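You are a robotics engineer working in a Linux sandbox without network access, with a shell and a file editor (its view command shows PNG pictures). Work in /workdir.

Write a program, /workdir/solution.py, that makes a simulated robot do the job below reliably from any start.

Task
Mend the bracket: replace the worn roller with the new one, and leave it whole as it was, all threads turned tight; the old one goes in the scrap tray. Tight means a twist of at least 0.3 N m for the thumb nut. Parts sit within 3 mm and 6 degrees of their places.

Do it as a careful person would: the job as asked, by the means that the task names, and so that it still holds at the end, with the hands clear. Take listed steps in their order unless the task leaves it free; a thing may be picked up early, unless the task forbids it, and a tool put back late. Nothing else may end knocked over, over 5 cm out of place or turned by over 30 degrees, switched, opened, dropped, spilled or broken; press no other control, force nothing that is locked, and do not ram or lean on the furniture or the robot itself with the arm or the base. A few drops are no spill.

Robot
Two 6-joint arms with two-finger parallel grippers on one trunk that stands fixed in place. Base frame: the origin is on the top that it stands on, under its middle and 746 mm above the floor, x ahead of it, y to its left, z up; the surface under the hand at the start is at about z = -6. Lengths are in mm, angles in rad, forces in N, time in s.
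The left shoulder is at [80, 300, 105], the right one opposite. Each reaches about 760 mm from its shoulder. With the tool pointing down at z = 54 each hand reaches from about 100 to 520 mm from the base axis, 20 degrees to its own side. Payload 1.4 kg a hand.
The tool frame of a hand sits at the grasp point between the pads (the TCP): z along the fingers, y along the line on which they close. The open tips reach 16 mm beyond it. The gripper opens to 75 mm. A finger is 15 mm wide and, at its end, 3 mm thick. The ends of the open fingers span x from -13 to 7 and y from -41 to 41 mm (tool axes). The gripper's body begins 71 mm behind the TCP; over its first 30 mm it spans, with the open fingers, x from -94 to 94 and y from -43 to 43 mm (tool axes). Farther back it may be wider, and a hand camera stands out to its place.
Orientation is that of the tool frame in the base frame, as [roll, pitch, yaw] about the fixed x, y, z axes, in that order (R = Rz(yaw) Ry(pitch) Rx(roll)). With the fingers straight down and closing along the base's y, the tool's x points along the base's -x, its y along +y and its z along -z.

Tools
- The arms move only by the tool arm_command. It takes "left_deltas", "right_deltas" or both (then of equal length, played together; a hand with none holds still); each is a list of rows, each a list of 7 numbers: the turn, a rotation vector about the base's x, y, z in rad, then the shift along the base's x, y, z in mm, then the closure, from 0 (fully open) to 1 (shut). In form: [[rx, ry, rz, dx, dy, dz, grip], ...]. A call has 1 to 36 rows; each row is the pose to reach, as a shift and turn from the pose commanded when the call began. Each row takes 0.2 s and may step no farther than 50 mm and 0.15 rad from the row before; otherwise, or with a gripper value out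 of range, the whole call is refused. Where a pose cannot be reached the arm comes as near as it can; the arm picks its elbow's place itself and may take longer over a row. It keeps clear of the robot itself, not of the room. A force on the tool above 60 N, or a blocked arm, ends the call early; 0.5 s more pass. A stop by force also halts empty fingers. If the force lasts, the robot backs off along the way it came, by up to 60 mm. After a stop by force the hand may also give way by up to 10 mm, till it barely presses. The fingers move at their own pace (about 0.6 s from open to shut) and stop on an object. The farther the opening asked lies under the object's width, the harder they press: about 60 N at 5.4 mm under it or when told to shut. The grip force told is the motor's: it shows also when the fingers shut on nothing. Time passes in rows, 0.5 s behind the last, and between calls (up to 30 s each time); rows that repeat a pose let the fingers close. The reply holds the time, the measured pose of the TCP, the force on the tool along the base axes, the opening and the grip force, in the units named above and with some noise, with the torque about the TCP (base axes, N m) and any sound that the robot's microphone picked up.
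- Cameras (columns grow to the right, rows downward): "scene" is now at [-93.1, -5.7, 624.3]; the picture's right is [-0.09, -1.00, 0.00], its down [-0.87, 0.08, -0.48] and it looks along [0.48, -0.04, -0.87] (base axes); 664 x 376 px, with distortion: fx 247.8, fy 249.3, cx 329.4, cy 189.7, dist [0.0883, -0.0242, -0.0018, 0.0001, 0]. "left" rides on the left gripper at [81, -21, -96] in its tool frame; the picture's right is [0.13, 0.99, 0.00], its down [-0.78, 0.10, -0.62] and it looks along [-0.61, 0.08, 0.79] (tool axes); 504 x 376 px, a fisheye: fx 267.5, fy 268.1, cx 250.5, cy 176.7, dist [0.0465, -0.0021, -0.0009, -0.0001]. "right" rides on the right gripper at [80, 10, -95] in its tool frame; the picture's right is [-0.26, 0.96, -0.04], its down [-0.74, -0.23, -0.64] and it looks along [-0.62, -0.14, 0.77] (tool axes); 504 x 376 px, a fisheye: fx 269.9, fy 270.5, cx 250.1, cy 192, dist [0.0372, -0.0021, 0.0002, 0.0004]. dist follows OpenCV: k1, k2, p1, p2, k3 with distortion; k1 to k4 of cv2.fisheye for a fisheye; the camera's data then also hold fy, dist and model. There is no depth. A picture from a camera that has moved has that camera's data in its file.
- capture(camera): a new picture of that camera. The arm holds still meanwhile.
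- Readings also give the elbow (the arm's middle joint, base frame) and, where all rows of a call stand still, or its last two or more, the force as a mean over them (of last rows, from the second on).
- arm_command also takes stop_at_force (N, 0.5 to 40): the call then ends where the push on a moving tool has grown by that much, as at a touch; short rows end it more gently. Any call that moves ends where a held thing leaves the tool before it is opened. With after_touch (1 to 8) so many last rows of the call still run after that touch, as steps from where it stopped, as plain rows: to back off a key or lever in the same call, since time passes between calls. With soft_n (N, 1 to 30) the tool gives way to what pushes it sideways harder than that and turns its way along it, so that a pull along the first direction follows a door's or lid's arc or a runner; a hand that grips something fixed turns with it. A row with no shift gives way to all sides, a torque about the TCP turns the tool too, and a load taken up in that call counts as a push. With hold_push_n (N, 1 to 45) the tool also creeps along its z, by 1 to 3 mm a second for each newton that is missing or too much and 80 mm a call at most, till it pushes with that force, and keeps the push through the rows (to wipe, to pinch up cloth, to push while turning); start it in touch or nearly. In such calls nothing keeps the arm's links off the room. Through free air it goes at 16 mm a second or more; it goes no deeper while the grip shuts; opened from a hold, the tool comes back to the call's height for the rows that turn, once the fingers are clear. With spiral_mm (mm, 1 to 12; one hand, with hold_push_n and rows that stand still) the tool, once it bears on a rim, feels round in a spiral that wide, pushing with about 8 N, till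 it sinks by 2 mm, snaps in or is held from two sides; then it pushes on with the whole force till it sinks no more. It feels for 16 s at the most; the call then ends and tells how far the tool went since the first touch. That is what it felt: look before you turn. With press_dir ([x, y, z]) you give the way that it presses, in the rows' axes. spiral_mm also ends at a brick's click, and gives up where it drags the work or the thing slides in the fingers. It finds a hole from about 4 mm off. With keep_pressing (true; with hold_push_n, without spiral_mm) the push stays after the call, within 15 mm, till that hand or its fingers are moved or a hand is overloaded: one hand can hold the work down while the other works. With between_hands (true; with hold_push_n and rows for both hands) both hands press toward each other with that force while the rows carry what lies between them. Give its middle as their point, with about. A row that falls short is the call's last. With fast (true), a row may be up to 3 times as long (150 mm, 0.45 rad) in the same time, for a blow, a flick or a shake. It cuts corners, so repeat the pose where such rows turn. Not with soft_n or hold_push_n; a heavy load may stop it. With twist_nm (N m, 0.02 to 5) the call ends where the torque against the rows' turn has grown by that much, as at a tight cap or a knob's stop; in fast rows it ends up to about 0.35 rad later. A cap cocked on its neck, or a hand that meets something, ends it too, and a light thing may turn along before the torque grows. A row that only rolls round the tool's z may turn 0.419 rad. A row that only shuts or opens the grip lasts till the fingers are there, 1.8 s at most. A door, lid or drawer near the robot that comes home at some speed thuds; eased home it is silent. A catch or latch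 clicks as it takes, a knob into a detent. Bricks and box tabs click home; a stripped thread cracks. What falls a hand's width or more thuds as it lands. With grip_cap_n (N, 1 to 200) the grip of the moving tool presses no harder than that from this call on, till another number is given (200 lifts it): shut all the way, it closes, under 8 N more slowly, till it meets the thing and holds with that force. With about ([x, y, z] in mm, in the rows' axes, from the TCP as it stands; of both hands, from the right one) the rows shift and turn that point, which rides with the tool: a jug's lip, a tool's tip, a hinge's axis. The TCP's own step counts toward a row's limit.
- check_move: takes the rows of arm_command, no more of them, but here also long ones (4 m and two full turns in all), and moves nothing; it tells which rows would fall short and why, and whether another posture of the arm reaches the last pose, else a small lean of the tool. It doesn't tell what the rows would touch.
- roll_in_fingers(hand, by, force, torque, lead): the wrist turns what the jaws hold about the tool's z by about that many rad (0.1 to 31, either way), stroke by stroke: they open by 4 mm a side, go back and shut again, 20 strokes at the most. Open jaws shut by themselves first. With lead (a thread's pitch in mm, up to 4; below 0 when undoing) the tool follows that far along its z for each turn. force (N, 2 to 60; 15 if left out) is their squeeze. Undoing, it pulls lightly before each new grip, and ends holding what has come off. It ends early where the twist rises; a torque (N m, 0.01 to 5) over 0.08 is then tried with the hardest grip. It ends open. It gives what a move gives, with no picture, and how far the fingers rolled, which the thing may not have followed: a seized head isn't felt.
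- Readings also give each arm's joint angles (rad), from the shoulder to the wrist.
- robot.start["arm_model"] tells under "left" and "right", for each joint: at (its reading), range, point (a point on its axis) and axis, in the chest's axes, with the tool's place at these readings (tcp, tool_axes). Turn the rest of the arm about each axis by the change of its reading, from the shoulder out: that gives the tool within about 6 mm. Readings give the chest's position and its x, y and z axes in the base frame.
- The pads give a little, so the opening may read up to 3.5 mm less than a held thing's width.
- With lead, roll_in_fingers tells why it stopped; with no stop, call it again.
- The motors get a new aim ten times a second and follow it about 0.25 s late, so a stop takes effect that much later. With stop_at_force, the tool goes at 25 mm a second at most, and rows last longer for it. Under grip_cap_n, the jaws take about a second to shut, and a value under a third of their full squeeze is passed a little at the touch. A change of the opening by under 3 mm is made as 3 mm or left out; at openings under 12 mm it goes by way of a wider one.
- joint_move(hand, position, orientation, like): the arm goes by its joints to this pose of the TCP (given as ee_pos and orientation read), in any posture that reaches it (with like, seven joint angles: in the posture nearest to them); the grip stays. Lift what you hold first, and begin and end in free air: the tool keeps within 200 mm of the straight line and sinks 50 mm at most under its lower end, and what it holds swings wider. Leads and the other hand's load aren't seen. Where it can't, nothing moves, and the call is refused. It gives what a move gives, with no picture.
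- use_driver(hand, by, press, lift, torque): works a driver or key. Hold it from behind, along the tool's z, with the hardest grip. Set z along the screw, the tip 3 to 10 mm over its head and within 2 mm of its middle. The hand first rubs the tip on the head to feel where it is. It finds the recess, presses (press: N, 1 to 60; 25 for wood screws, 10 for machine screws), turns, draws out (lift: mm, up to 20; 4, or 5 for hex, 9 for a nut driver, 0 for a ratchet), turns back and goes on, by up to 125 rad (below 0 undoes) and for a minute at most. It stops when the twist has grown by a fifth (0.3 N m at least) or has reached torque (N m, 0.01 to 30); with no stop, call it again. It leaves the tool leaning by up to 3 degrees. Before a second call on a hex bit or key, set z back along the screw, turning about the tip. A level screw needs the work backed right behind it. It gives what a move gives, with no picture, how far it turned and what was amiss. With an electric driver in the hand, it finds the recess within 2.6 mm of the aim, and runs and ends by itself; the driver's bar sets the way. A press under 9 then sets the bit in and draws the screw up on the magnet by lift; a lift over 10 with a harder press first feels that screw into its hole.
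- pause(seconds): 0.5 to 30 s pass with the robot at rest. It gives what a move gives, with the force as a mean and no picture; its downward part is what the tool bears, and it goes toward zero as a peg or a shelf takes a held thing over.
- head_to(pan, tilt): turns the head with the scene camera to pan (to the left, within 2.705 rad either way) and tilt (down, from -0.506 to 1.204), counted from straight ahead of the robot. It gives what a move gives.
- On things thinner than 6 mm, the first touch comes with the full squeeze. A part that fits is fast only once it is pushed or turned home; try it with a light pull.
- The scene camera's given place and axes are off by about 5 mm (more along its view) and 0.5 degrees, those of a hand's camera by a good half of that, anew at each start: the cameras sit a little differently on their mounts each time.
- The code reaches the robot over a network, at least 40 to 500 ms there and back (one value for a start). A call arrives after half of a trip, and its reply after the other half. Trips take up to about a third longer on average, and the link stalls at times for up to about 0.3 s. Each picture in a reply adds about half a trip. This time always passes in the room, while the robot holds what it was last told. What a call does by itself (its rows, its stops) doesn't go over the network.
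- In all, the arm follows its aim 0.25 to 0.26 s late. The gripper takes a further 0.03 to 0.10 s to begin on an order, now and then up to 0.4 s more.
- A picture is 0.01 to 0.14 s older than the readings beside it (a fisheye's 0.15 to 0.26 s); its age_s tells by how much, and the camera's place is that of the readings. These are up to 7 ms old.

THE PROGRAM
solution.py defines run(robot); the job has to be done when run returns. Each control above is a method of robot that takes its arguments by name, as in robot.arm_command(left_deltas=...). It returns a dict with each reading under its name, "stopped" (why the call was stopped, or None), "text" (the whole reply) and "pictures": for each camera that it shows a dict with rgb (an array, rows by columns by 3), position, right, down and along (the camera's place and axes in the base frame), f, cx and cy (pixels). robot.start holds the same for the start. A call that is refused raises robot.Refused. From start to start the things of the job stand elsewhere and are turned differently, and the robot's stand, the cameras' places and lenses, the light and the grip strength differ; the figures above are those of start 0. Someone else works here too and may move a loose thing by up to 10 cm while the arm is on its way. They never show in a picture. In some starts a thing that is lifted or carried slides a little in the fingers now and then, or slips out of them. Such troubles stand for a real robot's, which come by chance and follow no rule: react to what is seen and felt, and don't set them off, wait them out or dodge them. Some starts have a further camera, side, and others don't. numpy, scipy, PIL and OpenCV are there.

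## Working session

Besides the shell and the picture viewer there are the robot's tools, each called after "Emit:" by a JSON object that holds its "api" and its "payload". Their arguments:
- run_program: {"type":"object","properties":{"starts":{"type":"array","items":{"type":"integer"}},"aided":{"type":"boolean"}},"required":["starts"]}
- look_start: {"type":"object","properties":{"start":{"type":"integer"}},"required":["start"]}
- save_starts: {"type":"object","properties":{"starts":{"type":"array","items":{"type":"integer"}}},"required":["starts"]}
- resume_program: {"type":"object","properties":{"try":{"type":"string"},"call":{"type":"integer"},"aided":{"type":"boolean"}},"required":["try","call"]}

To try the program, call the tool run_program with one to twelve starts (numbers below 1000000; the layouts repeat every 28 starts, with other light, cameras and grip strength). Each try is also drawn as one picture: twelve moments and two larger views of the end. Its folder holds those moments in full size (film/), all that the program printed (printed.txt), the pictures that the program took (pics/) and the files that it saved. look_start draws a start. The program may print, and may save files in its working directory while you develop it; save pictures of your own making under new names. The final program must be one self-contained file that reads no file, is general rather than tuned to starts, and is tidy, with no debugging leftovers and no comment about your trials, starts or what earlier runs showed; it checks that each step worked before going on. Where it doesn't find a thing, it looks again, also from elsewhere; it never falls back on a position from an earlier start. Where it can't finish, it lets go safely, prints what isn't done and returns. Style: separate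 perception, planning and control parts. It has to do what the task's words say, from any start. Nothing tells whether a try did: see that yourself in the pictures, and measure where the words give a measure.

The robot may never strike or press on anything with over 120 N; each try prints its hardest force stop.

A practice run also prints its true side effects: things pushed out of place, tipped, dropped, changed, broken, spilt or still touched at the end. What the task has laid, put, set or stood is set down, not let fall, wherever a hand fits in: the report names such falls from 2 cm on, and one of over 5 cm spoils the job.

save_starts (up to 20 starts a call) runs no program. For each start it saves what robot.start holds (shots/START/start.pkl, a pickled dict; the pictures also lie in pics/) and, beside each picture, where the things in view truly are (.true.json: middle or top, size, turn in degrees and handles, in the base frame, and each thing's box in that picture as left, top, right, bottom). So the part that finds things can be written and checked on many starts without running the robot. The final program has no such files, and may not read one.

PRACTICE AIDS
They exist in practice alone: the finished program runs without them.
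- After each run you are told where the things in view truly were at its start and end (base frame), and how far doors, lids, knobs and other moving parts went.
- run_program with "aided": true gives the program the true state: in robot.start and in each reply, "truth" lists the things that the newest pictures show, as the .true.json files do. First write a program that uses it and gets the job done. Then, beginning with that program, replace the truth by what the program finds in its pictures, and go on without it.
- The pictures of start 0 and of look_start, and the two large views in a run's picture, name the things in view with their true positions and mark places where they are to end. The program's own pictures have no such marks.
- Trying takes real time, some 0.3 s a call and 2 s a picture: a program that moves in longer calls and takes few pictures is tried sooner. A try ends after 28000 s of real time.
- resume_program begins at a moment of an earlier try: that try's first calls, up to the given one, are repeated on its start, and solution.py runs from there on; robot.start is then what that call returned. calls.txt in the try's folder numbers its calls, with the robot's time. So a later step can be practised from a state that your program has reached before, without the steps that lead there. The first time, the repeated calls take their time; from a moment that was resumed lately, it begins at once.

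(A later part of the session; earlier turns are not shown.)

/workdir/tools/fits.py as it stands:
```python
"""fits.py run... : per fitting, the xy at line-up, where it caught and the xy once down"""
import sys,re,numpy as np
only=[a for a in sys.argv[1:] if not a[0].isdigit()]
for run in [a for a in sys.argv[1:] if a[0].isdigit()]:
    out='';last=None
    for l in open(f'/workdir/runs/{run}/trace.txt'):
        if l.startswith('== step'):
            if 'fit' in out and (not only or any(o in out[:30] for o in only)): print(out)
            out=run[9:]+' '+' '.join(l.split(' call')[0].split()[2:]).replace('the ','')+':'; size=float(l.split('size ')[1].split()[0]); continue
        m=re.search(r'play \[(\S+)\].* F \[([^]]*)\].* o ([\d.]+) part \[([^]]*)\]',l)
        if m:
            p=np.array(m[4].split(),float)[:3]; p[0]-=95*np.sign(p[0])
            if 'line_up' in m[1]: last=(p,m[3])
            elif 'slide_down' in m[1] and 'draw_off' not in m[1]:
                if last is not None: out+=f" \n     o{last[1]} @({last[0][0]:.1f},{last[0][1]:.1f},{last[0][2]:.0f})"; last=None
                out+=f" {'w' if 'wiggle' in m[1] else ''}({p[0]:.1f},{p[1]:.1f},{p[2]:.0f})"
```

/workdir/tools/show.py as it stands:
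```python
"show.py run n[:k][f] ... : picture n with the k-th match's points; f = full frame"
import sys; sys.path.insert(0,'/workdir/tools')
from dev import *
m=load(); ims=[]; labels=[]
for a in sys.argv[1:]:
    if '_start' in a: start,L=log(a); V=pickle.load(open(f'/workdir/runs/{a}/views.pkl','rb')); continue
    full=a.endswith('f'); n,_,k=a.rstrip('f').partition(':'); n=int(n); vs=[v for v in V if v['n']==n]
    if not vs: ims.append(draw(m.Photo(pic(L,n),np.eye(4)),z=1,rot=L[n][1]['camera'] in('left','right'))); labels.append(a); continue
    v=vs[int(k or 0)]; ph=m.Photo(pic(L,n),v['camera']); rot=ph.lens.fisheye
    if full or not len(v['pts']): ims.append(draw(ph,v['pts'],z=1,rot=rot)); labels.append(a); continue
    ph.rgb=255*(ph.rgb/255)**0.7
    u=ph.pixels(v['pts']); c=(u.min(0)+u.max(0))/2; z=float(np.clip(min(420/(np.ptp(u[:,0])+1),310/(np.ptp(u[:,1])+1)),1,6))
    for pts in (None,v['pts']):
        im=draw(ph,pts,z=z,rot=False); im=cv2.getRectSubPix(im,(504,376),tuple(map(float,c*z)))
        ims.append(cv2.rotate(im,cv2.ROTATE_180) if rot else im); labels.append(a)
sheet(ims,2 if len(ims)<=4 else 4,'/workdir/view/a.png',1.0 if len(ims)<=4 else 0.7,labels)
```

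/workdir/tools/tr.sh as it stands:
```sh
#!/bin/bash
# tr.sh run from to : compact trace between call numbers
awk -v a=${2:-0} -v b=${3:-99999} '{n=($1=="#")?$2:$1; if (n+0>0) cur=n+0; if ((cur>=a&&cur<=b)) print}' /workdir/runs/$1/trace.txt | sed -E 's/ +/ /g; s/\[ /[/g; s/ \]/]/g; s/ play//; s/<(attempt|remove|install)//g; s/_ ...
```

View /workdir/view/a.png

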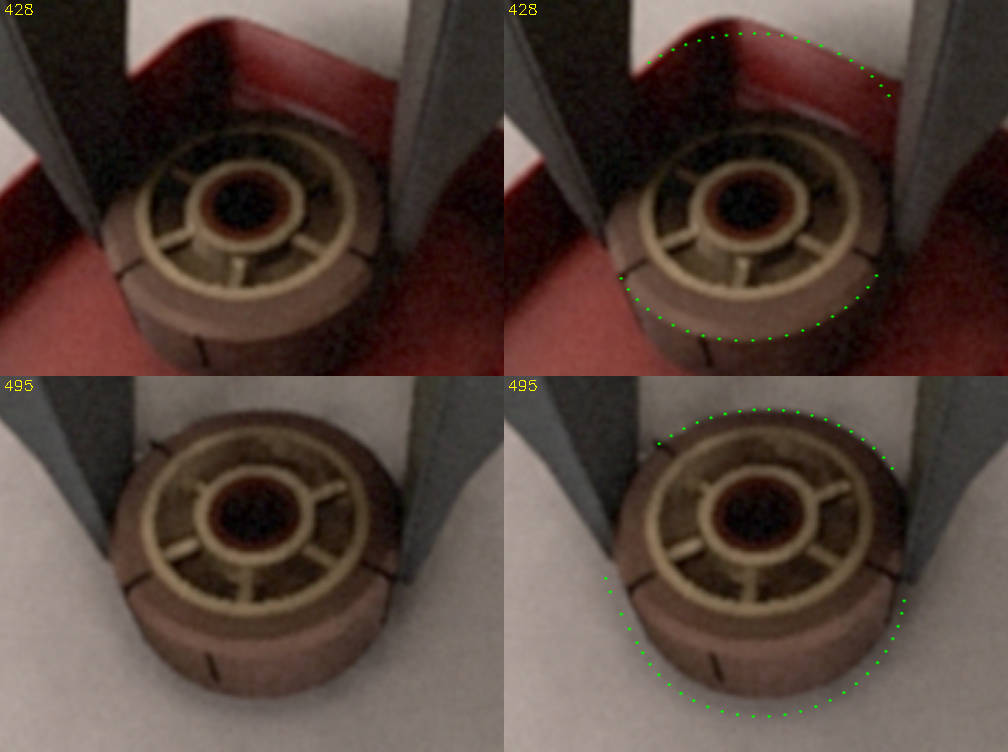

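```bash
cd /workdir && grep -n "==\|While" runs/018_start76/trace.txt | cut -c1-120; W=200 tools/tr.sh 018_start76 755 845 | grep -v "match \[fit<spot\]" | head -130
```

```text
1:== step -1 find the things call 0 t 0 size 0.9600 bracket [0. 0. 0.]
25:== step 0 take off the thumb nut call 22 t 39.1 size 0.9315 bracket [ 412.05 -145.9  -108.31]
219:== step 1 take off the thumb nut call 216 t 383.9 size 0.9338 bracket [ 411.65 -147.88 -108.34]
231:While trying to take off the thumb nut: the bracket isn't where it was
243:While trying to take off the thumb nut: the bracket isn't where it was
351:== step 2 take off the bush call 335 t 623.8 size 0.9365 bracket [ 411.4  -146.19 -108.2 ]
371:== step 3 take off the bush call 354 t 652.9 size 0.9359 bracket [ 411.55 -145.62 -107.88]
391:== step 4 take off the idler arm call 373 t 678.4 size 0.9357 bracket [ 411.   -145.07 -107.91]
414:== step 5 take off the axle brace call 395 t 712.8 size 0.9359 bracket [ 411.61 -146.48 -108.01]
436:== step 6 take off the spacer call 416 t 745.5 size 0.9358 bracket [ 411.52 -145.66 -108.06]
459:== step 7 take off the retaining ring call 438 t 778.0 size 0.9358 bracket [ 411.18 -145.64 -107.81]
505:== step 8 put the worn roller in the scrap tray call 483 t 853.9 size 0.9367 bracket [ 411.07 -146.06 -108.1 ]
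556:== step 9 fit the new roller call 532 t 930.7 size 0.9364 bracket [ 411.65 -145.63 -107.84]
600:== step 10 fit the retaining ring call 569 t 984.5 size 0.9362 bracket [ 411.55 -145.05 -107.76]
671:== step 11 fit the spacer call 626 t 1056.9 size 0.9358 bracket [ 411.75 -146.37 -107.88]
708:== step 12 fit the axle brace call 656 t 1097.3 size 0.9357 bracket [ 411.81 -145.65 -107.83]
851:== step 13 fit the idler arm call 735 t 1203.8 size 0.9356 bracket [ 411.71 -144.85 -107.94]
885:== step 14 fit the bush call 762 t 1245.7 size 0.9357 bracket [ 410.83 -145.38 -108.14]
902:While trying to fit the bush: the fingers missed the bush
929:While trying to fit the bush: the fingers missed the bush
977:While trying to fit the bush: the bush isn't on its seat
997:While trying to fit the bush: the fingers missed the bush
999:== step 15 lay down what is held call 845 t 1377.2 size 0.9351 bracket [ 410.41 -145.8  -107.99]
1000:== step 16 lay down what is held call 845 t 1377.2 size 0.9351 bracket [ 410.41 -145.8  -107.99]
1001:== step 17 take the hands clear call 845 t 1377.2 size 0.9351 bracket [ 410.41 -145.8  -107.99]
 755 [push_to<slide_down<put_on_post] r tips [-69.7 -0.6 82.2] F [-1.4 0.1 -1.9] Tz -0.01 o 23.4 part [-95.1 -0.6 78.9 -58.1 -0.7 79.1]
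 756 [move<push_to<slide_down] r tips [-70.1 -0.3 82.1] F [1.8 1.8 1.3] Tz 0.02 o 23.4 part [-95.5 -0.3 78.9 -58.5 -0.4 78.9]
 757 [push_to<slide_down<put_on_post] r tips [-70.6 -1.1 82.1] F [1.9 1.3 2.2] Tz -0.01 o 23.4 part [-96. -1.2 78.9 -59. -1.2 79.]
 758 [move<slide_down<put_on_post] r tips [-69.7 -0.6 82.7] F [2.6 2.1 2.7] Tz -0.02 o 23.4 part [-95.1 -0.6 79.6 -58.1 -0.6 79.6]
 759 [open<let_go<release] r tips [-68.9 -0.7 80.2] F [0. 0.9 0.7] Tz 0.02 o 37.4
 760 [move<travel<hover] r tips [-69.9 -1. 137.1] F [-2.6 -1.8 -0.8] Tz 0.01 o 37.4
 761 [travel<hover<look_at_post] r tips [-70. -1.2 138.2] F [0.3 -0.1 -0.6] Tz -0.03 o 74.9
 762 match [bracket] n=226 q=0.90 [-0.2 0.6 0.2 0.1 0. -0.]
 762 match [height_over_seat<look_at_post] n=118 q=0.83 [-0.2 -0.7 -0.2 0.1 -0.1 0.1]
== step 14 fit the bush call 762 t 1245.7 size 0.9357 bracket [410.83 -145.38 -108.14]
 764 [travel<pick_up<fetch] r tips [254.6 -54.3 80.8] F [-0.2 0.9 0.1] Tz 0.0 o 74.9
 765 spot bush True [288.3 -355.5 -0.7]
 766 [move<pick_up<fetch] r tips [253.8 -52.2 21.7] F [0. -0.5 3.] Tz 0.03 o 74.9
 767 [settle<pick_up<fetch] r tips [254.9 -51.5 20.8] F [0.1 -1.7 4.5] Tz 0.0 o 74.9
 768 [settle<pick_up<fetch] r tips [254.9 -50.8 20.6] F [0.3 -2.2 6.1] Tz -0.02 o 74.9
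 769 [settle<pick_up<fetch] r tips [256.8 -48.2 17.2] F [1.3 -0.9 2.4] Tz -0.01 o 74.9
 770 spot bush True [287.9 -353.6 -1.1]
 771 [move<pick_up<fetch] r tips [253.5 -59. 11.7] F [-2.1 0.6 -0.4] Tz -0.05 o 50.9
 772 [move<pick_up<fetch] r tips [251.7 -57.4 2.7] F [0.2 -0.4 4.9] Tz -0.01 o 36.8
 773 [settle<pick_up<fetch] r tips [252.8 -57.6 2.6] F [0.4 -0.2 4.4] Tz 0.0 o 36.8
 774 [settle<pick_up<fetch] r tips [252.5 -57.7 2.5] F [-1.6 0.8 3.9] Tz -0.04 o 36.8
 775 [settle<pick_up<fetch] r tips [253.2 -57.5 2.6] F [-1.3 0.4 3.9] Tz -0.01 o 36.8
 776 [shut<grip<pick_up] r tips [256.1 -56.2 2.4] F [-1.3 0.3 3.4] Tz -0.06 o 16.0
 777 [open<grip<pick_up] r tips [254.9 -57.5 3.1] F [-0.7 1. 0.8] Tz 0.0 o 37.4
While trying to fit the bush: the fingers missed the bush
 778 [move<travel<hover] r tips [251.5 -57.4 132.1] F [-0.7 0.6 -0.7] Tz 0.0 o 37.4
 779 [travel<hover<look_at_post] r tips [92.3 -2.5 136.3] F [-0.2 -0.3 -0.9] Tz -0.01 o 74.9
 780 match [bracket] n=531 q=0.94 [-0.2 -0.5 -0.4 0.1 -0.1 0.3]
 780 match [height_over_seat<look_at_post] n=38 q=0.00 [0. 0. 0. 0. 0. 0.]
 781 spot bush True [290.7 -351. -0.2]
 783 [travel<pick_up<fetch] r tips [249.9 -55.3 75.3] F [-0.3 0. 0.1] Tz 0.02 o 74.9
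 784 spot bush True [287.7 -357.2 -1.4]
 785 [move<pick_up<fetch] r tips [256.4 -55.3 12.3] F [0.1 0.3 -0.7] Tz -0.01 o 74.9
 786 [settle<pick_up<fetch] r tips [255.6 -56.8 12.4] F [0.3 0.5 -0.8] Tz 0.03 o 74.9
 787 [settle<pick_up<fetch] r tips [256. -55. 16.1] F [0.4 -0.1 -0.9] Tz 0.06 o 74.9
 788 spot bush True [285.8 -357.4 -1.4]
 789 [move<pick_up<fetch] r tips [256.2 -55.9 15.8] F [-1.7 -0.2 -1.1] Tz 0.01 o 63.0
 790 [move<pick_up<fetch] r tips [256.9 -55.2 2.9] F [2.5 -1.1 0.] Tz 0.04 o 41.9
 791 [settle<pick_up<fetch] r tips [257.2 -55. 2.8] F [-0.1 -0.1 0.3] Tz -0.03 o 35.8
 792 [settle<pick_up<fetch] r tips [257.2 -55.1 2.8] F [0.6 -1.1 1.8] Tz 0.02 o 35.8
 793 [settle<pick_up<fetch] r tips [256.8 -55.4 2.8] F [1.6 -0.1 0.9] Tz 0.02 o 35.8
 794 [shut<grip<pick_up] r tips [257.5 -56. 2.7] F [0.3 0.2 2.7] Tz -0.01 o 16.3
 795 [open<grip<pick_up] r tips [255.6 -64.6 3.2] F [-2.2 -0.5 2.5] Tz 0.0 o 36.5
While trying to fit the bush: the fingers missed the bush
 796 [move<travel<hover] r tips [256.2 -59.6 136.8] F [-0.8 -0.3 -1.7] Tz -0.02 o 36.8
 797 [travel<hover<look_at_post] r tips [97.2 -1.3 137.] F [-1.2 -1. -0.5] Tz -0.02 o 74.6
 798 match [bracket] n=534 q=0.95 [0.2 -0.2 -0.1 0.1 -0.1 0.1]
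 798 match [height_over_seat<look_at_post] n=38 q=0.00 [0. 0. 0. 0. 0. 0.]
 799 spot bush True [290.1 -350.9 -0.2]
 801 [travel<pick_up<fetch] r tips [248.2 -53.9 77.4] F [-0.3 -0.2 0.8] Tz 0.02 o 74.6
 802 spot bush True [287.5 -356.4 -1.7]
 803 [move<pick_up<fetch] r tips [254.9 -56.3 14.6] F [1.3 -0.7 -0.1] Tz -0.02 o 74.6
 804 spot bush True [285.3 -357.9 -1.4]
 805 [move<pick_up<fetch] r tips [257. -57.6 15.5] F [0.1 0.2 -0.7] Tz -0.01 o 62.7
 806 [move<pick_up<fetch] r tips [257. -57.6 2.6] F [1.7 -1.1 1.] Tz -0.01 o 38.7
 807 [shut<grip<pick_up] r tips [257.4 -56.9 2.7] F [-1.7 -0.4 0.6] Tz 0.04 o 16.6
 808 [move<pick_up<fetch] r tips [257.6 -59.6 20.8] F [0.3 0.2 -0.1] Tz 0.02 o 15.4 part [257.9 -59.7 16.6]
 809 [travel<hover<line_up] r tips [95. -2.4 127.] F [0.4 0.5 0.3] Tz 0.01 o 15.4 part [94.8 -2.1 122.9]
 810 match [bracket] n=569 q=0.92 [-0.2 0.3 -0.4 0.1 -0.1 0.]
 810 match [gauge<line_up] n=19 q=0.71 [-0.8 -0.7 -0.5 0.1 0.3 -0.]
 810 gauge True r tips [95.4 -2.9 127.5] F [0.4 0.5 0.3] Tz 0.01 o 15.4 part [96.1 -3.2 123.1]
 811 [move<line_up<put_on_post] r tips [94.1 -1. 119.7] F [0.2 0.4 0.2] Tz 0.0 o 15.4 part [94.8 -1.4 115.3]
 812 match [bracket] n=563 q=0.91 [0.5 0.6 -0.5 0.1 -0.1 0.]
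 812 match [gauge<line_up] n=19 q=0.77 [0.6 -0.1 -0.9 0. -0.6 -0.]
 812 gauge True r tips [93.6 -1.8 120.1] F [0.2 0.4 0.2] Tz 0.0 o 15.4 part [94.1 -2.2 115.6]
 813 [move<line_up<put_on_post] r tips [93.9 -0.8 118.2] F [0.8 0.4 0.3] Tz 0.0 o 15.4 part [94.4 -1.2 113.6]
 814 [settle<line_up<put_on_post] r tips [94. -0.5 116.8] F [-0.4 0.4 0.4] Tz -0.03 o 15.4 part [94.6 -0.9 112.3]
 815 [settle<line_up<put_on_post] r tips [94.2 0.9 116.6] F [0.3 -0.3 -0.9] Tz -0.02 o 15.4 part [94.8 0.6 112.]
 816 [move<push_to<slide_down] r tips [95. 0.6 111.2] F [-1.8 -0.4 -0.8] Tz -0.02 o 15.4 part [95.6 0.2 106.7]
 817 [push_to<slide_down<put_on_post] r tips [93.9 0.7 110.6] F [0.2 -0.3 1.4] Tz -0.01 o 15.4 part [94.5 0.3 106.]
 818 [move<push_to<slide_down] r tips [93.8 0.6 110.] F [0.6 1. 9.6] Tz -0.03 o 15.4 part [94.3 0.3 105.5]
 819 [move<push_to<slide_down] r tips [94.2 0.5 109.7] F [0.9 0.3 9.9] Tz -0.01 o 15.4 part [94.7 0.2 105.2]
 820 [push_to<slide_down<put_on_post] r tips [93.8 0.4 108.9] F [0. -0.4 12.5] Tz 0.0 o 15.4 part [94.3 0.2 104.3]
 821 [wiggle<push_to<slide_down] r tips [93.3 -0.1 108.] F [-0.2 -0.9 11.8] Tz 0.02 o 15.4 part [93.8 -0.3 103.5]
 822 [wiggle<push_to<slide_down] r tips [93.3 -0. 107.6] F [-1. -0.2 10.6] Tz 0.02 o 15.4 part [93.8 -0.3 103.1]
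 823 [wiggle<push_to<slide_down] r tips [93.1 0. 107.6] F [-0.6 0.5 11.3] Tz 0.04 o 15.4 part [93.7 -0.2 103.]
 824 [wiggle<push_to<slide_down] r tips [93.8 0.5 107.] F [1.2 -0.5 11.6] Tz 0.03 o 15.4 part [94.3 0.2 102.5]
 825 [wiggle<push_to<slide_down] r tips [93.1 -0. 107.2] F [0.6 -0.3 10.] Tz 0.05 o 15.4 part [93.6 -0.3 102.6]
 826 [move<slide_down<put_on_post] r tips [93.5 0.2 107.4] F [0.3 0.7 7.8] Tz 0.0 o 15.4 part [94. -0. 102.8]
 827 [open<let_go<release] r tips [93.9 -0.8 91.4] F [-0.3 0.4 1.] Tz -0.02 o 35.2
 828 [move<travel<hover] r tips [94.1 -1.8 137.8] F [-1.9 -0.9 -0.8] Tz -0.03 o 35.2
 829 [travel<hover<look_at_post] r tips [95. -1.2 138.] F [-1.2 0. -0.7] Tz -0.03 o 74.9
 830 match [bracket] n=535 q=0.96 [1.3 1.2 -0.2 0.1 -0.1 -0.2]
 830 match [height_over_seat<look_at_post] n=38 q=0.00 [0. 0. 0. 0. 0. 0.]
While trying to fit the bush: the bush isn't on its seat
 831 [travel<hover<look_at_post] r tips [94.6 -1.3 138.] F [0. 0. -0.6] Tz -0.04 o 74.9
 832 match [bracket] n=534 q=0.96 [0.7 0.8 -0.1 0.1 -0.1 -0.1]
 832 match [height_over_seat<look_at_post] n=38 q=0.00 [0. 0. 0. 0. 0. 0.]
 833 spot bush True [345.7 -220.2 14.2]
 835 [travel<pick_up<fetch] r tips [98.5 -39.7 96.7] F [-0.4 -0.1 0.4] Tz -0.02 o 74.9
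 836 spot bush True [344.1 -224. 13.9]
 837 [move<pick_up<fetch] r tips [100.4 -40.4 35.1] F [1.3 1. 0.8] Tz -0.02 o 74.9
 838 spot bush True [345.4 -224.7 13.5]
 839 [move<pick_up<fetch] r tips [101.2 -40.5 32.] F [-1.6 -1.6 -0.6] Tz 0.01 o 57.0
 840 [move<pick_up<fetch] r tips [101.9 -38.9 20.7] F [-2. 0.6 0.5] Tz 0.03 o 39.0
 841 [settle<pick_up<fetch] r tips [100.8 -39.3 20.2] F [-1.3 0.4 1.4] Tz -0.01 o 35.8
 842 [settle<pick_up<fetch] r tips [100.7 -39.3 20.3] F [0. 0.4 1.8] Tz 0.03 o 35.8
 843 [settle<pick_up<fetch] r tips [101.7 -39. 20.7] F [0.2 0.5 2.8] Tz -0.02 o 35.8
 844 [shut<grip<pick_up] r tips [106.3 -37.6 20.7] F [0.9 -2.5 4.] Tz -0.04 o 15.4
 845 [open<grip<pick_up] r tips [110.2 -36.6 21.1] F [0. -0.1 1.6] Tz -0.02 o 36.8
While trying to fit the bush: the fingers missed the bush
Not done: fit the bush; fit the bush; fit the thumb nut; fit the thumb nut; take the hands clear
== step 15 lay down what is held call 845 t 1377.2 size 0.9351 bracket [410.41 -145.8 -107.99]
== step 16 lay down what is held call 845 t 1377.2 size 0.9351 bracket [410.41 -145.8 -107.99]
== step 17 take the hands clear call 845 t 1377.2 size 0.9351 bracket [410.41 -145.8 -107.99]
```

```bash
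cd /workdir && python tools/show.py 018_start76 812:1 804 ; for r in runs/018_* runs/016_*; do echo -n "$r "; awk '/^== step (2|3|14|15) /{on=1; sz=$(NF-4); if ($0 ~ /size/) {match($0,/size [0-9.]+/); sz=substr($0,RSTART+5,RLENGTH-5)}; next} /^== step/{on=0} on&&/shut<grip/{match($0,/ o [0-9.]+/); printf "%.1f ", 22.9*sz-substr($0,RSTART+3,RLENGTH-3)}' $r/trace.txt; echo; done; python tools/fits.py $(ls runs | grep 018_)
```

```text
runs/018_start102 0.8 1.1 4.6 4.7 
runs/018_start107 0.5 2.1 4.0 3.6 2.8 
runs/018_start42 1.1 2.0 2.9 1.7 
runs/018_start55 1.5 1.3 0.9 4.8 4.8 
runs/018_start69 2.1 0.7 2.7 3.2 
runs/018_start76 0.9 1.6 5.4 5.1 4.8 6.0 
runs/018_start77 1.9 0.7 
runs/018_start78 0.6 2.3 3.3 3.6 
runs/016_start30 0.7 0.7 2.0 2.7 
runs/016_start37 1.0 2.2 
runs/016_start41 
runs/016_start46 
runs/016_start48 0.9 2.1 2.9 3.2 3.8 
runs/016_start49 1.7 0.7 3.5 2.9 
runs/016_start50 0.6 0.9 4.4 3.7 
runs/016_start51 0.8 2.0 
102 9 fit new roller: 
     o53.5 @(0.6,-0.1,112) (0.7,0.3,107) (0.7,0.5,106) (1.3,0.4,72) (1.3,0.5,69) (0.9,0.4,69) w(0.5,0.3,69) w(-1.3,-0.3,62) (-0.3,0.1,30) (-0.9,0.2,25) (-0.5,0.1,24) (-0.8,0.0,24)
102 10 fit retaining ring: 
     o28.1 @(-0.1,-0.4,113) (0.2,0.9,108) (0.4,0.2,104) (-0.1,0.0,71) (-0.8,0.6,67) (0.2,0.7,63) (0.2,0.8,53) (0.3,1.3,49) (0.4,1.1,48) (0.5,0.8,48)
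102 11 fit spacer: 
     o20.1 @(0.0,0.5,113) (-0.4,-0.1,107) (-0.9,-0.5,104) (0.0,0.8,71) (-0.1,-0.1,66) (0.1,-0.3,62) (-0.5,0.4,57) (-0.1,0.1,56) (-0.1,-0.0,56)
102 12 fit axle brace: 
     o29.4 @(0.1,-0.7,110) (0.5,-0.0,106) (-0.3,-1.4,104) (-0.6,-0.5,74) (0.0,0.0,70) (0.2,-0.3,70) (0.6,-0.2,70)
102 13 fit idler arm: 
     o25.4 @(-0.4,-0.5,111) (0.3,0.2,108) (-0.1,-1.7,104) (-0.4,0.3,90) (-0.5,0.3,85) (-0.9,-1.3,81) (0.1,0.3,80) (-0.4,0.2,79) (0.3,0.5,79)
102 14 fit bush: 
     o17.8 @(-0.1,-0.1,111) (0.3,-0.0,109) (0.1,0.2,108) w(-0.7,0.9,104) (0.0,-0.3,90) (-0.1,0.5,87) (0.4,-0.2,86) (0.9,-0.2,87)
102 15 fit bush: 
     o18.2 @(0.4,-0.3,111) (0.3,-0.1,108) (0.5,-0.1,108) w(0.3,-0.1,108) w(-0.7,-0.0,104) (0.3,0.2,91) (-0.8,0.2,86) (0.2,0.3,86) (-0.4,0.4,86)
102 16 fit thumb nut: 
     o28.1 @(-0.4,-0.1,112) (0.7,-0.0,110) (-0.4,0.0,104) (0.0,0.0,104) (-0.3,0.3,104) (0.7,-0.3,104)
102 17 fit thumb nut: 
     o28.1 @(0.3,0.2,114) (0.2,0.6,110) (-0.2,0.5,110) w(0.5,-1.0,105) (0.3,-0.8,105) (0.5,-0.7,104) (-0.3,-0.5,105)
107 9 fit new roller: 
     o52.4 @(0.5,0.5,111) (0.8,-0.2,107) (0.2,-2.2,105) (-0.7,0.6,71) (0.1,-0.5,65) (-0.4,-1.5,62) (0.0,-0.9,30) (-0.6,-0.9,24) (-1.0,-1.1,23) (-0.5,-0.9,23)
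107 10 fit retaining ring: 
     o26.2 @(-0.3,-0.7,112) (-0.5,0.1,107) (-0.7,-1.3,103) (-0.6,-0.4,68) (0.0,0.1,67) (-1.3,-0.9,63) (-0.7,-0.3,50) (-2.4,-0.5,48) (-1.1,-0.7,47) (-1.0,-0.5,48)
107 11 fit spacer: 
     o19.8 @(0.2,0.0,112) (0.1,0.0,108) (-0.4,-1.0,106) (0.2,1.0,72) (-0.2,-0.3,66) (-0.2,-1.3,62) (-0.1,-0.2,57) (0.0,-0.6,56) (-0.2,-0.6,56)
107 12 fit axle brace: 
     o28.5 @(-0.1,-0.4,114) (-0.3,-0.6,107) (-2.7,-1.1,104) (-1.5,-1.4,71) (0.0,-1.1,68) (-0.1,-1.0,68) (-0.1,-0.9,68)
107 13 fit idler arm: 
     o24.7 @(0.0,0.3,112) (-0.2,-0.9,103) (-0.8,-1.5,102) (0.2,-0.1,86) (-0.2,-0.3,80) (-1.3,-0.9,80) (0.3,0.0,80) (0.6,-0.3,79) (0.9,-0.3,79)
107 14 fit bush: 
     o18.6 @(-0.1,-0.1,112) (0.2,-0.2,106) (-0.5,-0.3,106) (1.1,0.1,105) (1.5,0.1,105) (0.4,0.6,105) w(0.0,0.9,105) w(1.1,0.5,104) w(0.4,1.2,104) w(1.6,2.5,84) (1.5,2.8,85)
107 15 fit bush: 
     o19.0 @(0.2,0.5,111) (0.1,0.7,108) (-0.2,0.2,107) w(-2.0,0.0,103) (-1.1,0.3,89) (-2.0,0.1,86) (-1.5,-0.0,85) (-1.8,0.2,86)
107 16 fit thumb nut: 
     o27.7 @(-0.1,0.9,114) (0.0,-0.1,108) (-0.5,-0.5,105) (0.2,-0.1,104) (0.1,-0.1,104) (0.7,-0.3,104)
107 17 fit thumb nut: 
     o28.5 @(0.2,-1.3,115) (0.2,0.2,110) (0.4,-0.6,108) w(-1.2,-0.1,104) (-0.7,0.2,104) (-0.9,0.2,104) (-0.8,0.2,104)
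42 9 fit new roller: 
     o49.9 @(-0.3,-0.6,111) (-1.5,-0.1,107) (-0.4,-0.6,103) (0.2,-0.6,70) (0.5,-0.9,63) (0.1,-0.7,62) (-0.1,-0.8,30) (-0.7,-0.8,24) (-0.2,-0.8,24) (0.1,-0.7,24)
42 10 fit retaining ring: 
     o25.4 @(0.1,-0.7,111) (0.2,-0.3,106) (-0.4,-1.3,102) (0.2,-0.2,69) (0.1,-0.3,64) (-1.4,-0.7,59) (0.5,0.0,53) (-0.1,-0.0,48) (-0.3,-0.1,48) (0.1,0.1,48)
42 11 fit spacer: 
     o18.6 @(-0.2,0.1,111) (-0.2,-0.6,109) (-0.9,-0.6,104) (-0.2,-0.8,71) (-0.3,-0.1,67) (-0.4,-0.1,64) (0.1,-0.4,58) (-0.4,-0.1,56) (-0.2,0.2,56)
42 12 fit axle brace: 
     o27.3 @(-0.3,-0.6,111) (-1.4,-0.4,107) (-0.9,-1.3,103) (-0.3,-0.4,73) (0.7,-0.2,70) (-0.1,-0.2,70) (-0.3,-0.3,70)
42 13 fit idler arm: 
     o23.2 @(-0.7,-0.1,111) (-0.3,-0.5,107) (-1.5,-0.7,105) (0.6,-0.1,91) (0.0,-0.6,85) (-1.1,-1.3,81) (-0.2,0.2,79) (-0.3,-0.6,78) (0.0,-0.2,79)
42 14 fit bush: 
     o18.3 @(0.4,-0.3,111) (0.5,-0.1,108) (-0.2,-0.2,103) (0.6,0.0,90) (-0.1,-0.1,87) (-0.2,-0.0,86) (0.0,-0.0,87)
42 15 fit bush: 
     o19.5 @(0.2,-0.5,113) (0.7,0.2,109) (0.2,0.2,104) (0.6,-0.1,89) (0.8,-0.1,87) (0.5,-0.2,87) (0.8,-0.2,87)
42 16 fit thumb nut: 
     o27.0 @(0.0,-0.7,111) (-0.1,-0.3,106) (0.3,-0.2,102) (0.1,0.2,102) (0.2,-0.0,102) (0.2,0.1,102)
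42 17 fit thumb nut: 
     o26.0 @(-0.1,-0.4,112) (0.9,-0.7,106) (1.1,-0.6,103) (0.2,-0.2,102) (0.8,-0.2,102) (-0.4,-0.3,102)
55 9 fit new roller: 
     o53.0 @(0.4,-0.0,113) (0.4,0.2,109) (2.3,-1.7,102) (0.5,1.0,70) (0.4,0.5,65) (-0.5,0.4,61) (-0.9,0.8,30) (-0.5,1.2,25) (-0.3,1.2,24) (-0.4,1.3,25)
55 10 fit retaining ring: 
     o26.4 @(0.1,0.8,112) (0.2,0.3,107) (0.4,-0.9,103) (-0.4,-0.3,72) (1.1,-0.2,68) (0.4,-0.5,68) w(0.0,1.7,60) (-1.1,1.3,52) (-0.7,1.9,48) (-0.7,1.6,48) (-0.8,2.0,49)
55 11 fit spacer: 
     o20.0 @(-0.4,1.0,113) (-0.4,0.3,110) (1.5,-1.8,103) (0.1,-0.0,70) (-0.2,0.7,65) (1.1,0.8,63) (1.0,1.1,56) (-0.2,0.7,56) (-0.6,0.5,56)
55 12 fit axle brace: 
     o28.2 @(-0.6,-0.0,112) (-1.0,-0.1,111) (-1.7,-0.3,111) w(-0.5,-2.3,110) w(-1.6,-1.9,110) w(0.6,-1.8,98) (1.5,0.2,71) (1.0,-0.1,70) (1.7,-0.2,70) (1.6,0.2,70) (0.0,-0.5,71) (0.0,-0.7,70) (0.4,-0.4,71)
55 13 fit idler arm: 
     o24.6 @(0.0,-0.4,112) (-0.9,-0.6,105) (-0.1,-1.7,100) (0.3,-0.7,84) (0.0,-0.9,80) (0.3,-1.0,80) (0.1,-0.5,80) (-0.1,-0.7,79) (-0.6,-0.8,79)
55 14 fit bush: 
     o16.9 @(0.3,-0.3,111) (0.3,-0.9,108) (-0.4,-1.4,108) w(0.1,0.2,100) (-0.3,0.6,90) (-0.6,0.8,86) (0.2,0.2,86) (-0.3,1.2,87)
55 15 fit bush: 
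     o16.5 @(0.0,0.2,113) (0.2,0.2,109) (0.4,-0.3,108) w(-1.0,0.3,104) (-1.1,0.6,92) (-1.2,0.6,87) (-0.8,0.6,87) (-0.3,0.7,87)
55 16 fit thumb nut: 
     o28.8 @(-0.4,-0.4,112) (-0.4,-0.2,108) (0.3,-0.1,102) (-0.3,0.2,103) (0.3,0.1,102) (-0.6,0.1,102)
55 17 fit thumb nut: 
     o27.5 @(-0.2,0.3,111) (-0.6,0.1,108) (-0.6,0.1,104) (-0.9,0.2,104) (-0.7,0.3,103) (-0.6,0.3,103)
69 9 fit new roller: 
     o54.0 @(0.4,-0.5,112) (0.7,-0.3,109) (0.9,-0.1,104) (0.5,-0.1,68) (0.4,0.4,64) (0.5,0.3,61) (0.0,0.3,30) (0.0,0.3,26) (0.2,0.6,23) (0.2,0.5,23)
69 10 fit retaining ring: 
     o26.5 @(-0.5,0.2,111) (-0.9,-0.5,106) (0.0,0.0,104) (-1.1,0.8,71) (-0.7,-0.3,67) (-0.2,0.3,67) w(-1.0,0.8,59) (-1.4,0.1,53) (-1.4,0.6,48) (-1.6,0.6,47) (-1.9,0.3,48)
69 11 fit spacer: 
     o20.5 @(-0.6,0.2,112) (0.1,0.3,107) (-0.5,1.0,104) (1.3,1.0,70) (1.3,0.4,68) (1.3,0.4,68) w(-0.4,0.3,60) (-0.7,0.7,57) (-0.9,0.5,55) (-0.8,0.5,55)
69 12 fit axle brace: 
     o28.9 @(0.1,0.0,112) (-0.6,0.8,109) (-0.9,0.8,108) w(-0.2,-0.4,104) (-1.2,-0.6,77) (-0.7,-0.5,71) (0.5,-0.5,69) (0.6,-0.4,69)
69 13 fit idler arm: 
     o24.6 @(-0.3,-0.1,112) (-0.8,0.1,108) (-1.0,0.3,105) (-0.7,0.2,89) (-0.4,-0.2,84) (-1.1,-0.4,82) (-0.1,0.1,78) (0.0,0.3,78) (0.4,0.4,78)
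69 14 fit bush: 
     o19.7 @(0.0,-0.0,112) (-0.4,0.3,108) (-0.7,0.5,105) (-0.4,-0.6,91) (-0.9,0.6,86) (-1.0,0.7,86) (-1.0,0.6,86)
69 15 fit bush: 
     o18.9 @(0.4,-0.2,111) (0.7,0.1,108) (0.5,-0.2,107) w(0.4,-0.5,107) w(-1.5,0.5,104) (-1.2,1.0,90) (-1.6,0.2,86) (-1.4,0.1,85) (-1.3,0.4,85)
69 16 fit thumb nut: 
     o27.5 @(0.2,-0.4,111) (0.4,-0.0,108) (0.1,0.2,106) (0.2,0.4,104) (-0.5,-0.0,104) (-0.2,0.3,104)
69 17 fit thumb nut: 
     o27.8 @(-0.5,0.8,112) (0.3,0.1,108) (0.1,-0.2,108) w(1.8,-1.2,108) w(3.0,0.8,104) (2.6,0.6,104) (2.2,0.1,104) (2.5,1.2,104)
76 9 fit new roller: 
     o50.6 @(0.0,-0.3,111) (-0.4,-0.0,107) (1.9,-1.2,103) (0.6,-0.3,70) (0.5,0.2,66) (1.0,0.2,60) (1.0,-0.0,28) (0.1,-0.7,24) (0.4,-0.8,24) (0.5,-0.1,24)
76 10 fit retaining ring: 
     o25.6 @(0.0,0.4,112) (-0.3,0.4,109) (0.9,-0.1,105) (-0.1,0.5,71) (-0.4,0.4,67) (-0.8,0.4,64) (-0.5,0.5,53) (-1.4,0.1,50) (-0.6,0.3,48) (-1.6,-0.2,49)
76 11 fit spacer: 
     o18.6 @(-0.5,0.6,112) (0.3,0.5,109) (1.8,-1.3,102) (0.6,-0.5,71) (0.1,-0.3,66) (0.6,0.1,62) (0.6,0.5,57) (0.7,-0.3,56) (0.0,-0.7,56)
76 12 fit axle brace: 
     o27.5 @(0.0,0.1,112) (0.2,0.4,107) (-0.6,-0.8,105) (-0.4,-1.2,73) (0.5,-0.9,70) (0.1,-1.4,69) (0.7,-1.0,69)
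76 13 fit idler arm: 
     o23.4 @(-0.3,0.2,112) (-0.7,0.0,106) (-0.6,-0.3,100) (-0.6,-0.9,86) (-0.1,-0.7,82) (-0.1,-0.6,79) (-0.5,-0.3,79) (-1.0,-1.2,79) (-0.1,-0.6,80)
76 14 fit bush: 
     o15.4 @(-0.2,0.6,112) (0.6,0.2,107) (-0.5,0.3,106) (-0.7,0.3,106) (-0.3,0.2,105) (-0.7,0.2,104) w(-1.2,-0.3,104) w(-1.2,-0.3,103) w(-1.3,-0.2,103) w(-0.7,0.2,102) w(-1.4,-0.3,103) (-1.0,-0.0,103)
78 9 fit new roller: 
     o54.3 @(0.9,-0.2,112) (0.5,0.3,107) (0.4,1.6,104) (-0.2,0.8,73) (1.0,1.4,69) (1.0,1.4,69) w(-1.4,0.6,63) (-0.8,1.2,30) (-1.0,0.8,25) (-0.6,1.4,24) (-0.2,1.3,24)
78 10 fit retaining ring: 
     o25.8 @(0.0,-0.5,111) (0.7,-0.7,107) (0.2,0.6,105) (0.2,0.2,73) (-0.2,0.4,67) (0.1,1.1,64) (0.5,0.5,54) (-0.1,1.2,50) (-0.1,1.2,48) (0.0,1.0,48)
78 11 fit spacer: 
     o21.0 @(-0.3,-0.6,112) (-0.2,-1.2,107) (-0.2,1.0,105) (0.3,0.7,71) (-0.2,-0.6,65) (-0.1,0.8,63) (0.3,0.5,56) (-0.2,0.7,56) (-0.4,0.5,56)
78 12 fit axle brace: 
     o29.4 @(0.0,-0.4,111) (-0.2,-0.2,106) (-1.3,-0.5,105) (-1.1,0.3,75) (0.2,0.6,70) (0.2,0.4,69) (1.0,0.2,69)
78 13 fit idler arm: 
     o25.2 @(0.3,1.6,114) (0.4,0.5,109) (-1.3,0.2,106) w(-1.2,-0.7,104) (-0.3,0.2,92) (0.0,0.6,87) (-1.1,-0.3,84) (-0.2,0.1,79) (-1.7,-0.2,79) (-0.6,0.1,79)
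78 14 fit bush: 
     o19.3 @(-0.3,-0.3,112) (0.8,-0.3,108) (-0.9,0.4,104) (-0.9,0.3,91) (-0.4,0.4,87) (-0.9,0.6,86) (0.5,-0.3,86)
78 15 fit bush: 
     o19.0 @(0.4,-0.1,111) (0.5,-0.3,108) (0.1,-0.1,108) w(-0.3,-0.0,108) w(-0.1,-0.3,108) w(-1.5,1.0,103) (-1.4,0.5,91) (-1.2,0.6,86) (-1.6,0.8,86) (-1.7,0.6,87)
78 16 fit thumb nut: 
     o28.0 @(-0.8,0.2,112) (-0.7,0.4,107) (0.0,0.5,104) (-0.2,0.6,104) (-0.4,0.9,104) (-0.1,0.7,104)
78 17 fit thumb nut: 
     o28.3 @(-0.5,-0.1,112) (-0.5,-0.4,109) (-0.5,-0.3,108) w(-1.1,-0.8,108) w(0.0,-2.1,108) w(-0.7,1.1,104) (-0.5,1.0,103) (-1.2,1.2,103) (-0.9,1.0,103)
```

View /workdir/view/a.png

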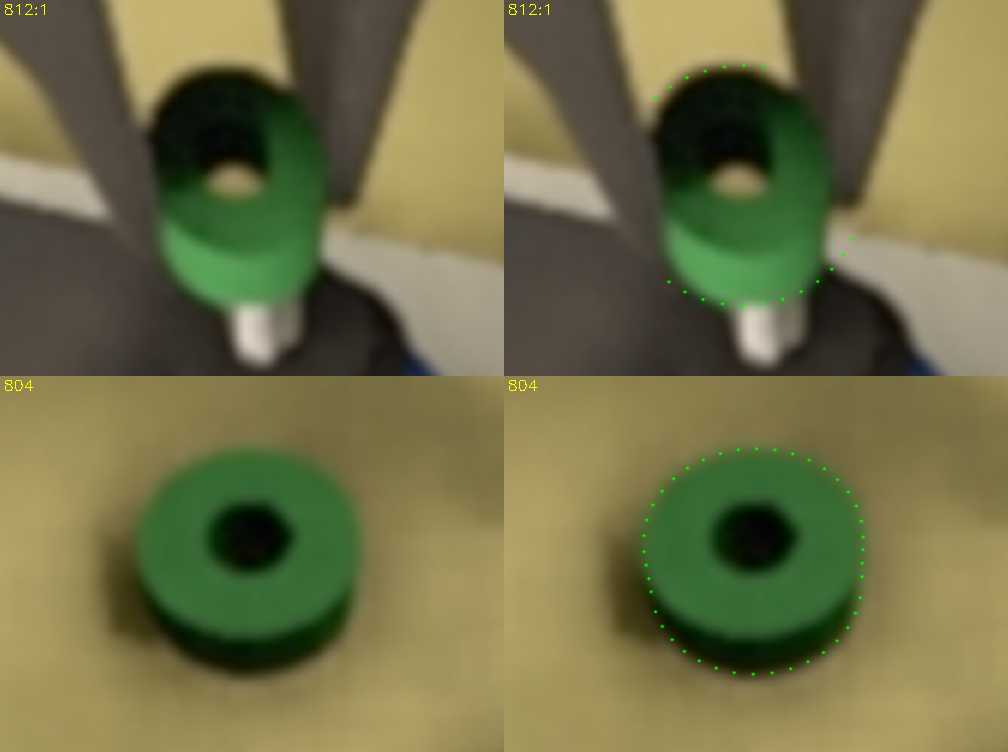

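```bash
cd /workdir && for r in 69 55 42 76 107 78; do echo "##### $r"; grep -B7 -A1 "^While" runs/018_start$r/trace.txt | sed -E 's/ +/ /g; s/\[ /[/g; s/ \]/]/g; s/ play//; s/<(attempt|remove|install)//g; s/_m<//; s/look_at_bracket<look_at_bracket/bracket/; s/ err \[[^]]*\]//' | cut -c1-260 | head -$([ $r = 76 -o $r = 42 -o $r = 107 ] && echo 10 || echo 30); done
```

```text
##### 69
 660 spot bush True [289.3 -426.6 -1.9]
 661 [move<pick_up<fetch] r tips [175.7 100.4 15.7] F [-0.8 0.5 0.3] Tz -0.01 o 74.5
 662 match [fit<spot] n=42 q=0.70 [0.7 0.1 0.1 0. -0. 0.]
 662 match [fit<spot] n=42 q=0.70 [0.1 0.5 -1.2 -0. -0. -0.]
 662 match [fit<spot] n=26 q=0.29 [15.9 -6. 0.9 0. -0. 0.]
 662 spot bush True [289.4 -426.5 -1.2]
 # 663 arm_command ['right hand out of reach, approached as far as the arm can: row 24 (row 24: joint 6 at its end (1 is at the shoulder); short by 1.0 mm and 0.122 rad)']
While trying to fit the bush: the right arm was cut short: out of reach
 665 [move<travel<pick_up] r tips [177. 100.3 133.1] F [-0.8 1.2 -0.9] Tz 0.01 o 36.7
##### 55
 298 [move<reach_down_to<take_off] r tips [94.4 -0.7 116.9] F [1.8 0.4 1.3] Tz 0.0 o 37.6
 299 [move<reach_down_to<take_off] r tips [95.6 -0.4 89.] F [0.6 0.7 0.3] Tz 0.01 o 37.6
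 300 [settle<reach_down_to<take_off] r tips [94.8 -0.9 89.7] F [-0.4 -0.3 -0.3] Tz -0.01 o 37.6
 301 [settle<reach_down_to<take_off] r tips [94.5 0. 92.4] F [3. 0.8 -0.2] Tz 0.01 o 37.6
 302 [settle<reach_down_to<take_off] r tips [95.1 0.3 92.2] F [0.5 -0.6 -1.] Tz 0.0 o 37.6
 303 [shut<grip<take_off] r tips [95.1 0.2 94.4] F [0.8 0.7 1.1] Tz -0.01 o 20.9
 304 [open<grip<take_off] r tips [95.3 -0.4 93.1] F [0.9 0.7 0.6] Tz 0.01 o 36.7
While trying to take off the bush: the fingers missed the bush
 305 [move<travel<hover] r tips [95.3 -1. 136.9] F [-3.4 -0.8 -0.8] Tz -0.02 o 36.7
--
 631 [push_to<slide_down<put_on_post] r tips [3.1 -0.1 72.4] F [-1.6 -3.3 0.9] Tz -0.02 o 28.2 part [-93.3 -0.2 69.5 96.7 -0.6 70.3]
 632 [move<slide_down<put_on_post] r tips [3. 0.4 73.3] F [1.7 0.6 1.8] Tz -0.05 o 28.2 part [-93.4 0.2 70.1 96.6 0.1 71.5]
 633 [open<let_go<release] r tips [3.3 0.3 72.9] F [-0.1 0.1 0.7] Tz -0.01 o 41.1
 634 [move<travel<hover] r tips [2.4 0.3 134.7] F [-2.2 -2.3 -1.] Tz 0.01 o 41.1
 635 [travel<hover<look_at_post] r tips [1.2 0.6 134.8] F [-0.5 0.1 0.5] Tz -0.01 o 75.0
 636 match [bracket] n=224 q=0.92 [0.3 -0.3 -0.5 -0.1 -0.1 -0.1]
 636 match [height_over_seat<look_at_post] n=100 q=0.82 [0.3 -0.2 1.9 0.1 -0. 0.1]
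While trying to fit the axle brace: the axle brace isn't on its seat
 637 [travel<hover<reach_down_to] r tips [-0.2 0. 118.3] F [1.1 0.3 0.6] Tz -0.02 o 42.9
--
 686 [settle<pick_up<fetch] r tips [206.4 -185.6 15.9] F [-0.4 -0.2 -1.] Tz 0.0 o 74.8
 687 match [fit<spot] n=42 q=0.66 [0.1 1.8 0.3 0. -0. 0.]
 687 match [fit<spot] n=42 q=0.68 [-0.9 -1.1 -0.7 -0. -0. -0.]
 687 match [fit<spot] n=42 q=0.00 [0. 0. 0. 0. 0. 0.]
 687 match [fit<spot] n=42 q=0.00 [0. 0. 0. 0. 0. 0.]
 687 spot bush True [360.9 -327.4 -0.7]
 # 688 arm_command ['right hand out of reach, approached as far as the arm can: row 19 (row 19: joint 6 at its end (1 is at the shoulder); short by 1.0 mm and 0.105 rad)']
While trying to fit the bush: the right arm was cut short: out of reach
 690 [move<travel<pick_up] r tips [207.8 -184.7 132.9] F [-0.7 1. -1.4] Tz -0.02 o 36.7
--
##### 42
 44 [travel<hover<touch_plate] l tips [-134.8 -42.6 163.1] F [0.4 0.1 0.4] Tz 0.01 o 75.0
 45 match [bracket] n=292 q=0.87 [0.2 -0.6 -0.6 -0. 0. 0.1]
 46 [move<touch_plate<plate_held] l tips [-135.4 -42.8 163.3] F [0. -0.3 -0.4] Tz 0.02 o 14.3
 47 [move<touch_plate<plate_held] l tips [-134.5 -41.9 51.6] F [0.1 -0.4 1.1] Tz 0.03 o 14.3
 48 match [look_at_bracket<touch_plate] n=598 q=0.73 [-0.1 -0.5 0.2 0.1 -0. -0.1]
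 49 [move<touch_plate<plate_held] l tips [-134.6 -42.9 34.] F [0.7 0.8 0.6] Tz 0.01 o 14.3
 # 50 check_move ['right hand would fall short: row 2, 3, 4, 5, 6, 7, 8, 9, 10, 11, 12, 13, 14 (row 2: the arm would meet the other arm; short by 12.0 mm and 0.0 rad; no clear posture reaches the last pose from here; it does with the tool turned by ']
While trying to take off the thumb nut: the plate can't be held down
 51 [move<travel<hover] l tips [-136.4 -43. 137.4] F [-0.3 0. -1.5] Tz -0.04 o 14.3
--
##### 76
 220 match [bracket] n=58 q=0.92 [-0.4 2.1 -1.3 -0.1 0. -0.5]
 220 match [bracket] n=58 q=0.92 [-0.4 2.1 -1.3 -0.1 0. -0.5]
 221 match [find_bracket<follow_bracket] n=738 q=0.87 [-4.4 4.5 -7.9 -0.1 0.1 0.8]
 221 match [find_bracket<follow_bracket] n=738 q=0.87 [-5.5 3.1 -8. -0.1 0.1 17.9]
 221 match [find_bracket<follow_bracket] n=738 q=0.87 [-2.9 5.7 -7.9 -0. 0.2 -16.3]
 221 match [find_bracket<follow_bracket] n=738 q=0.88 [-6.4 1.1 -8. -0.1 0.1 34.9]
 221 match [find_bracket<follow_bracket] n=719 q=0.32 [-5.4 -1.7 8.7 -0.4 -0.4 -3.8]
While trying to take off the thumb nut: the bracket isn't where it was
 222 [travel<hover<touch_plate] l tips [-131.6 42.2 165.4] F [-3.4 1.8 -1.2] Tz 0.01 o 74.9
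--
##### 107
 355 [travel<lay_aside] l tips [-142. -201.6 139.4] F [-0.3 -1.2 0.6] Tz 0.02 o 20.1 part [-141.9 -202. 135.5]
 357 [move<set_down<lay_aside] l tips [-144. -199.6 24.6] F [-0.6 0.3 1.] Tz -0.02 o 20.1 part [-143.9 -200. 20.7]
 358 match [gauge<set_down] n=21 q=1.00 [0.3 0. -0.6 -0.2 1.2 -0.]
 358 gauge True l tips [-143.9 -199.7 24.6] F [-0.6 0.3 1.] Tz -0.02 o 20.1 part [-143.9 -199.8 20.2]
 359 [move<set_down<lay_aside] l tips [-143. -201.9 13.4] F [0.7 0.3 0.5] Tz -0.04 o 20.5 part [-143. -201.9 9.]
 # 360 arm_command ['stopped in row 2 (left hand): the held thing left the tool; the commanded pose is now the measured one']
 361 [open<let_go<play] l tips [-143.8 -202.3 9.8] F [0.1 -0.6 0.8] Tz -0.01 o 35.0
While trying to take off the bush: the bush slipped out of the fingers
 362 [move<travel<hover] l tips [-142.3 -204.3 133.8] F [-0.5 0.1 -1.4] Tz -0.02 o 35.0
--
##### 78
 649 spot idler arm True [172.5 -408.8 -2.5]
 650 [move<pick_up<fetch] r tips [108.1 -262. 13.] F [-0.7 0.4 0.] Tz -0.01 o 42.0
 651 [move<pick_up<fetch] r tips [110.5 -261.7 1.4] F [-0.5 -0.1 -0.9] Tz 0.01 o 40.0
 652 [settle<pick_up<fetch] r tips [109.4 -261.5 1.1] F [-0.2 -0.3 0.8] Tz -0.01 o 40.0
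 653 [shut<grip<pick_up] r tips [109.1 -261.3 0.6] F [0.8 -1.1 0.6] Tz -0.01 o 25.2
 # 654 arm_command ['stopped in row 3 (right hand): the held thing left the tool; the commanded pose is now the measured one']
 655 [open<let_go<play] r tips [107.5 -261.8 20.4] F [0.1 1. -0.4] Tz 0.0 o 38.1
While trying to fit the idler arm: the idler arm slipped out of the fingers
 656 [move<travel<hover] r tips [105.1 -263.8 128.8] F [-0.8 0.9 -1.9] Tz -0.02 o 38.1
```

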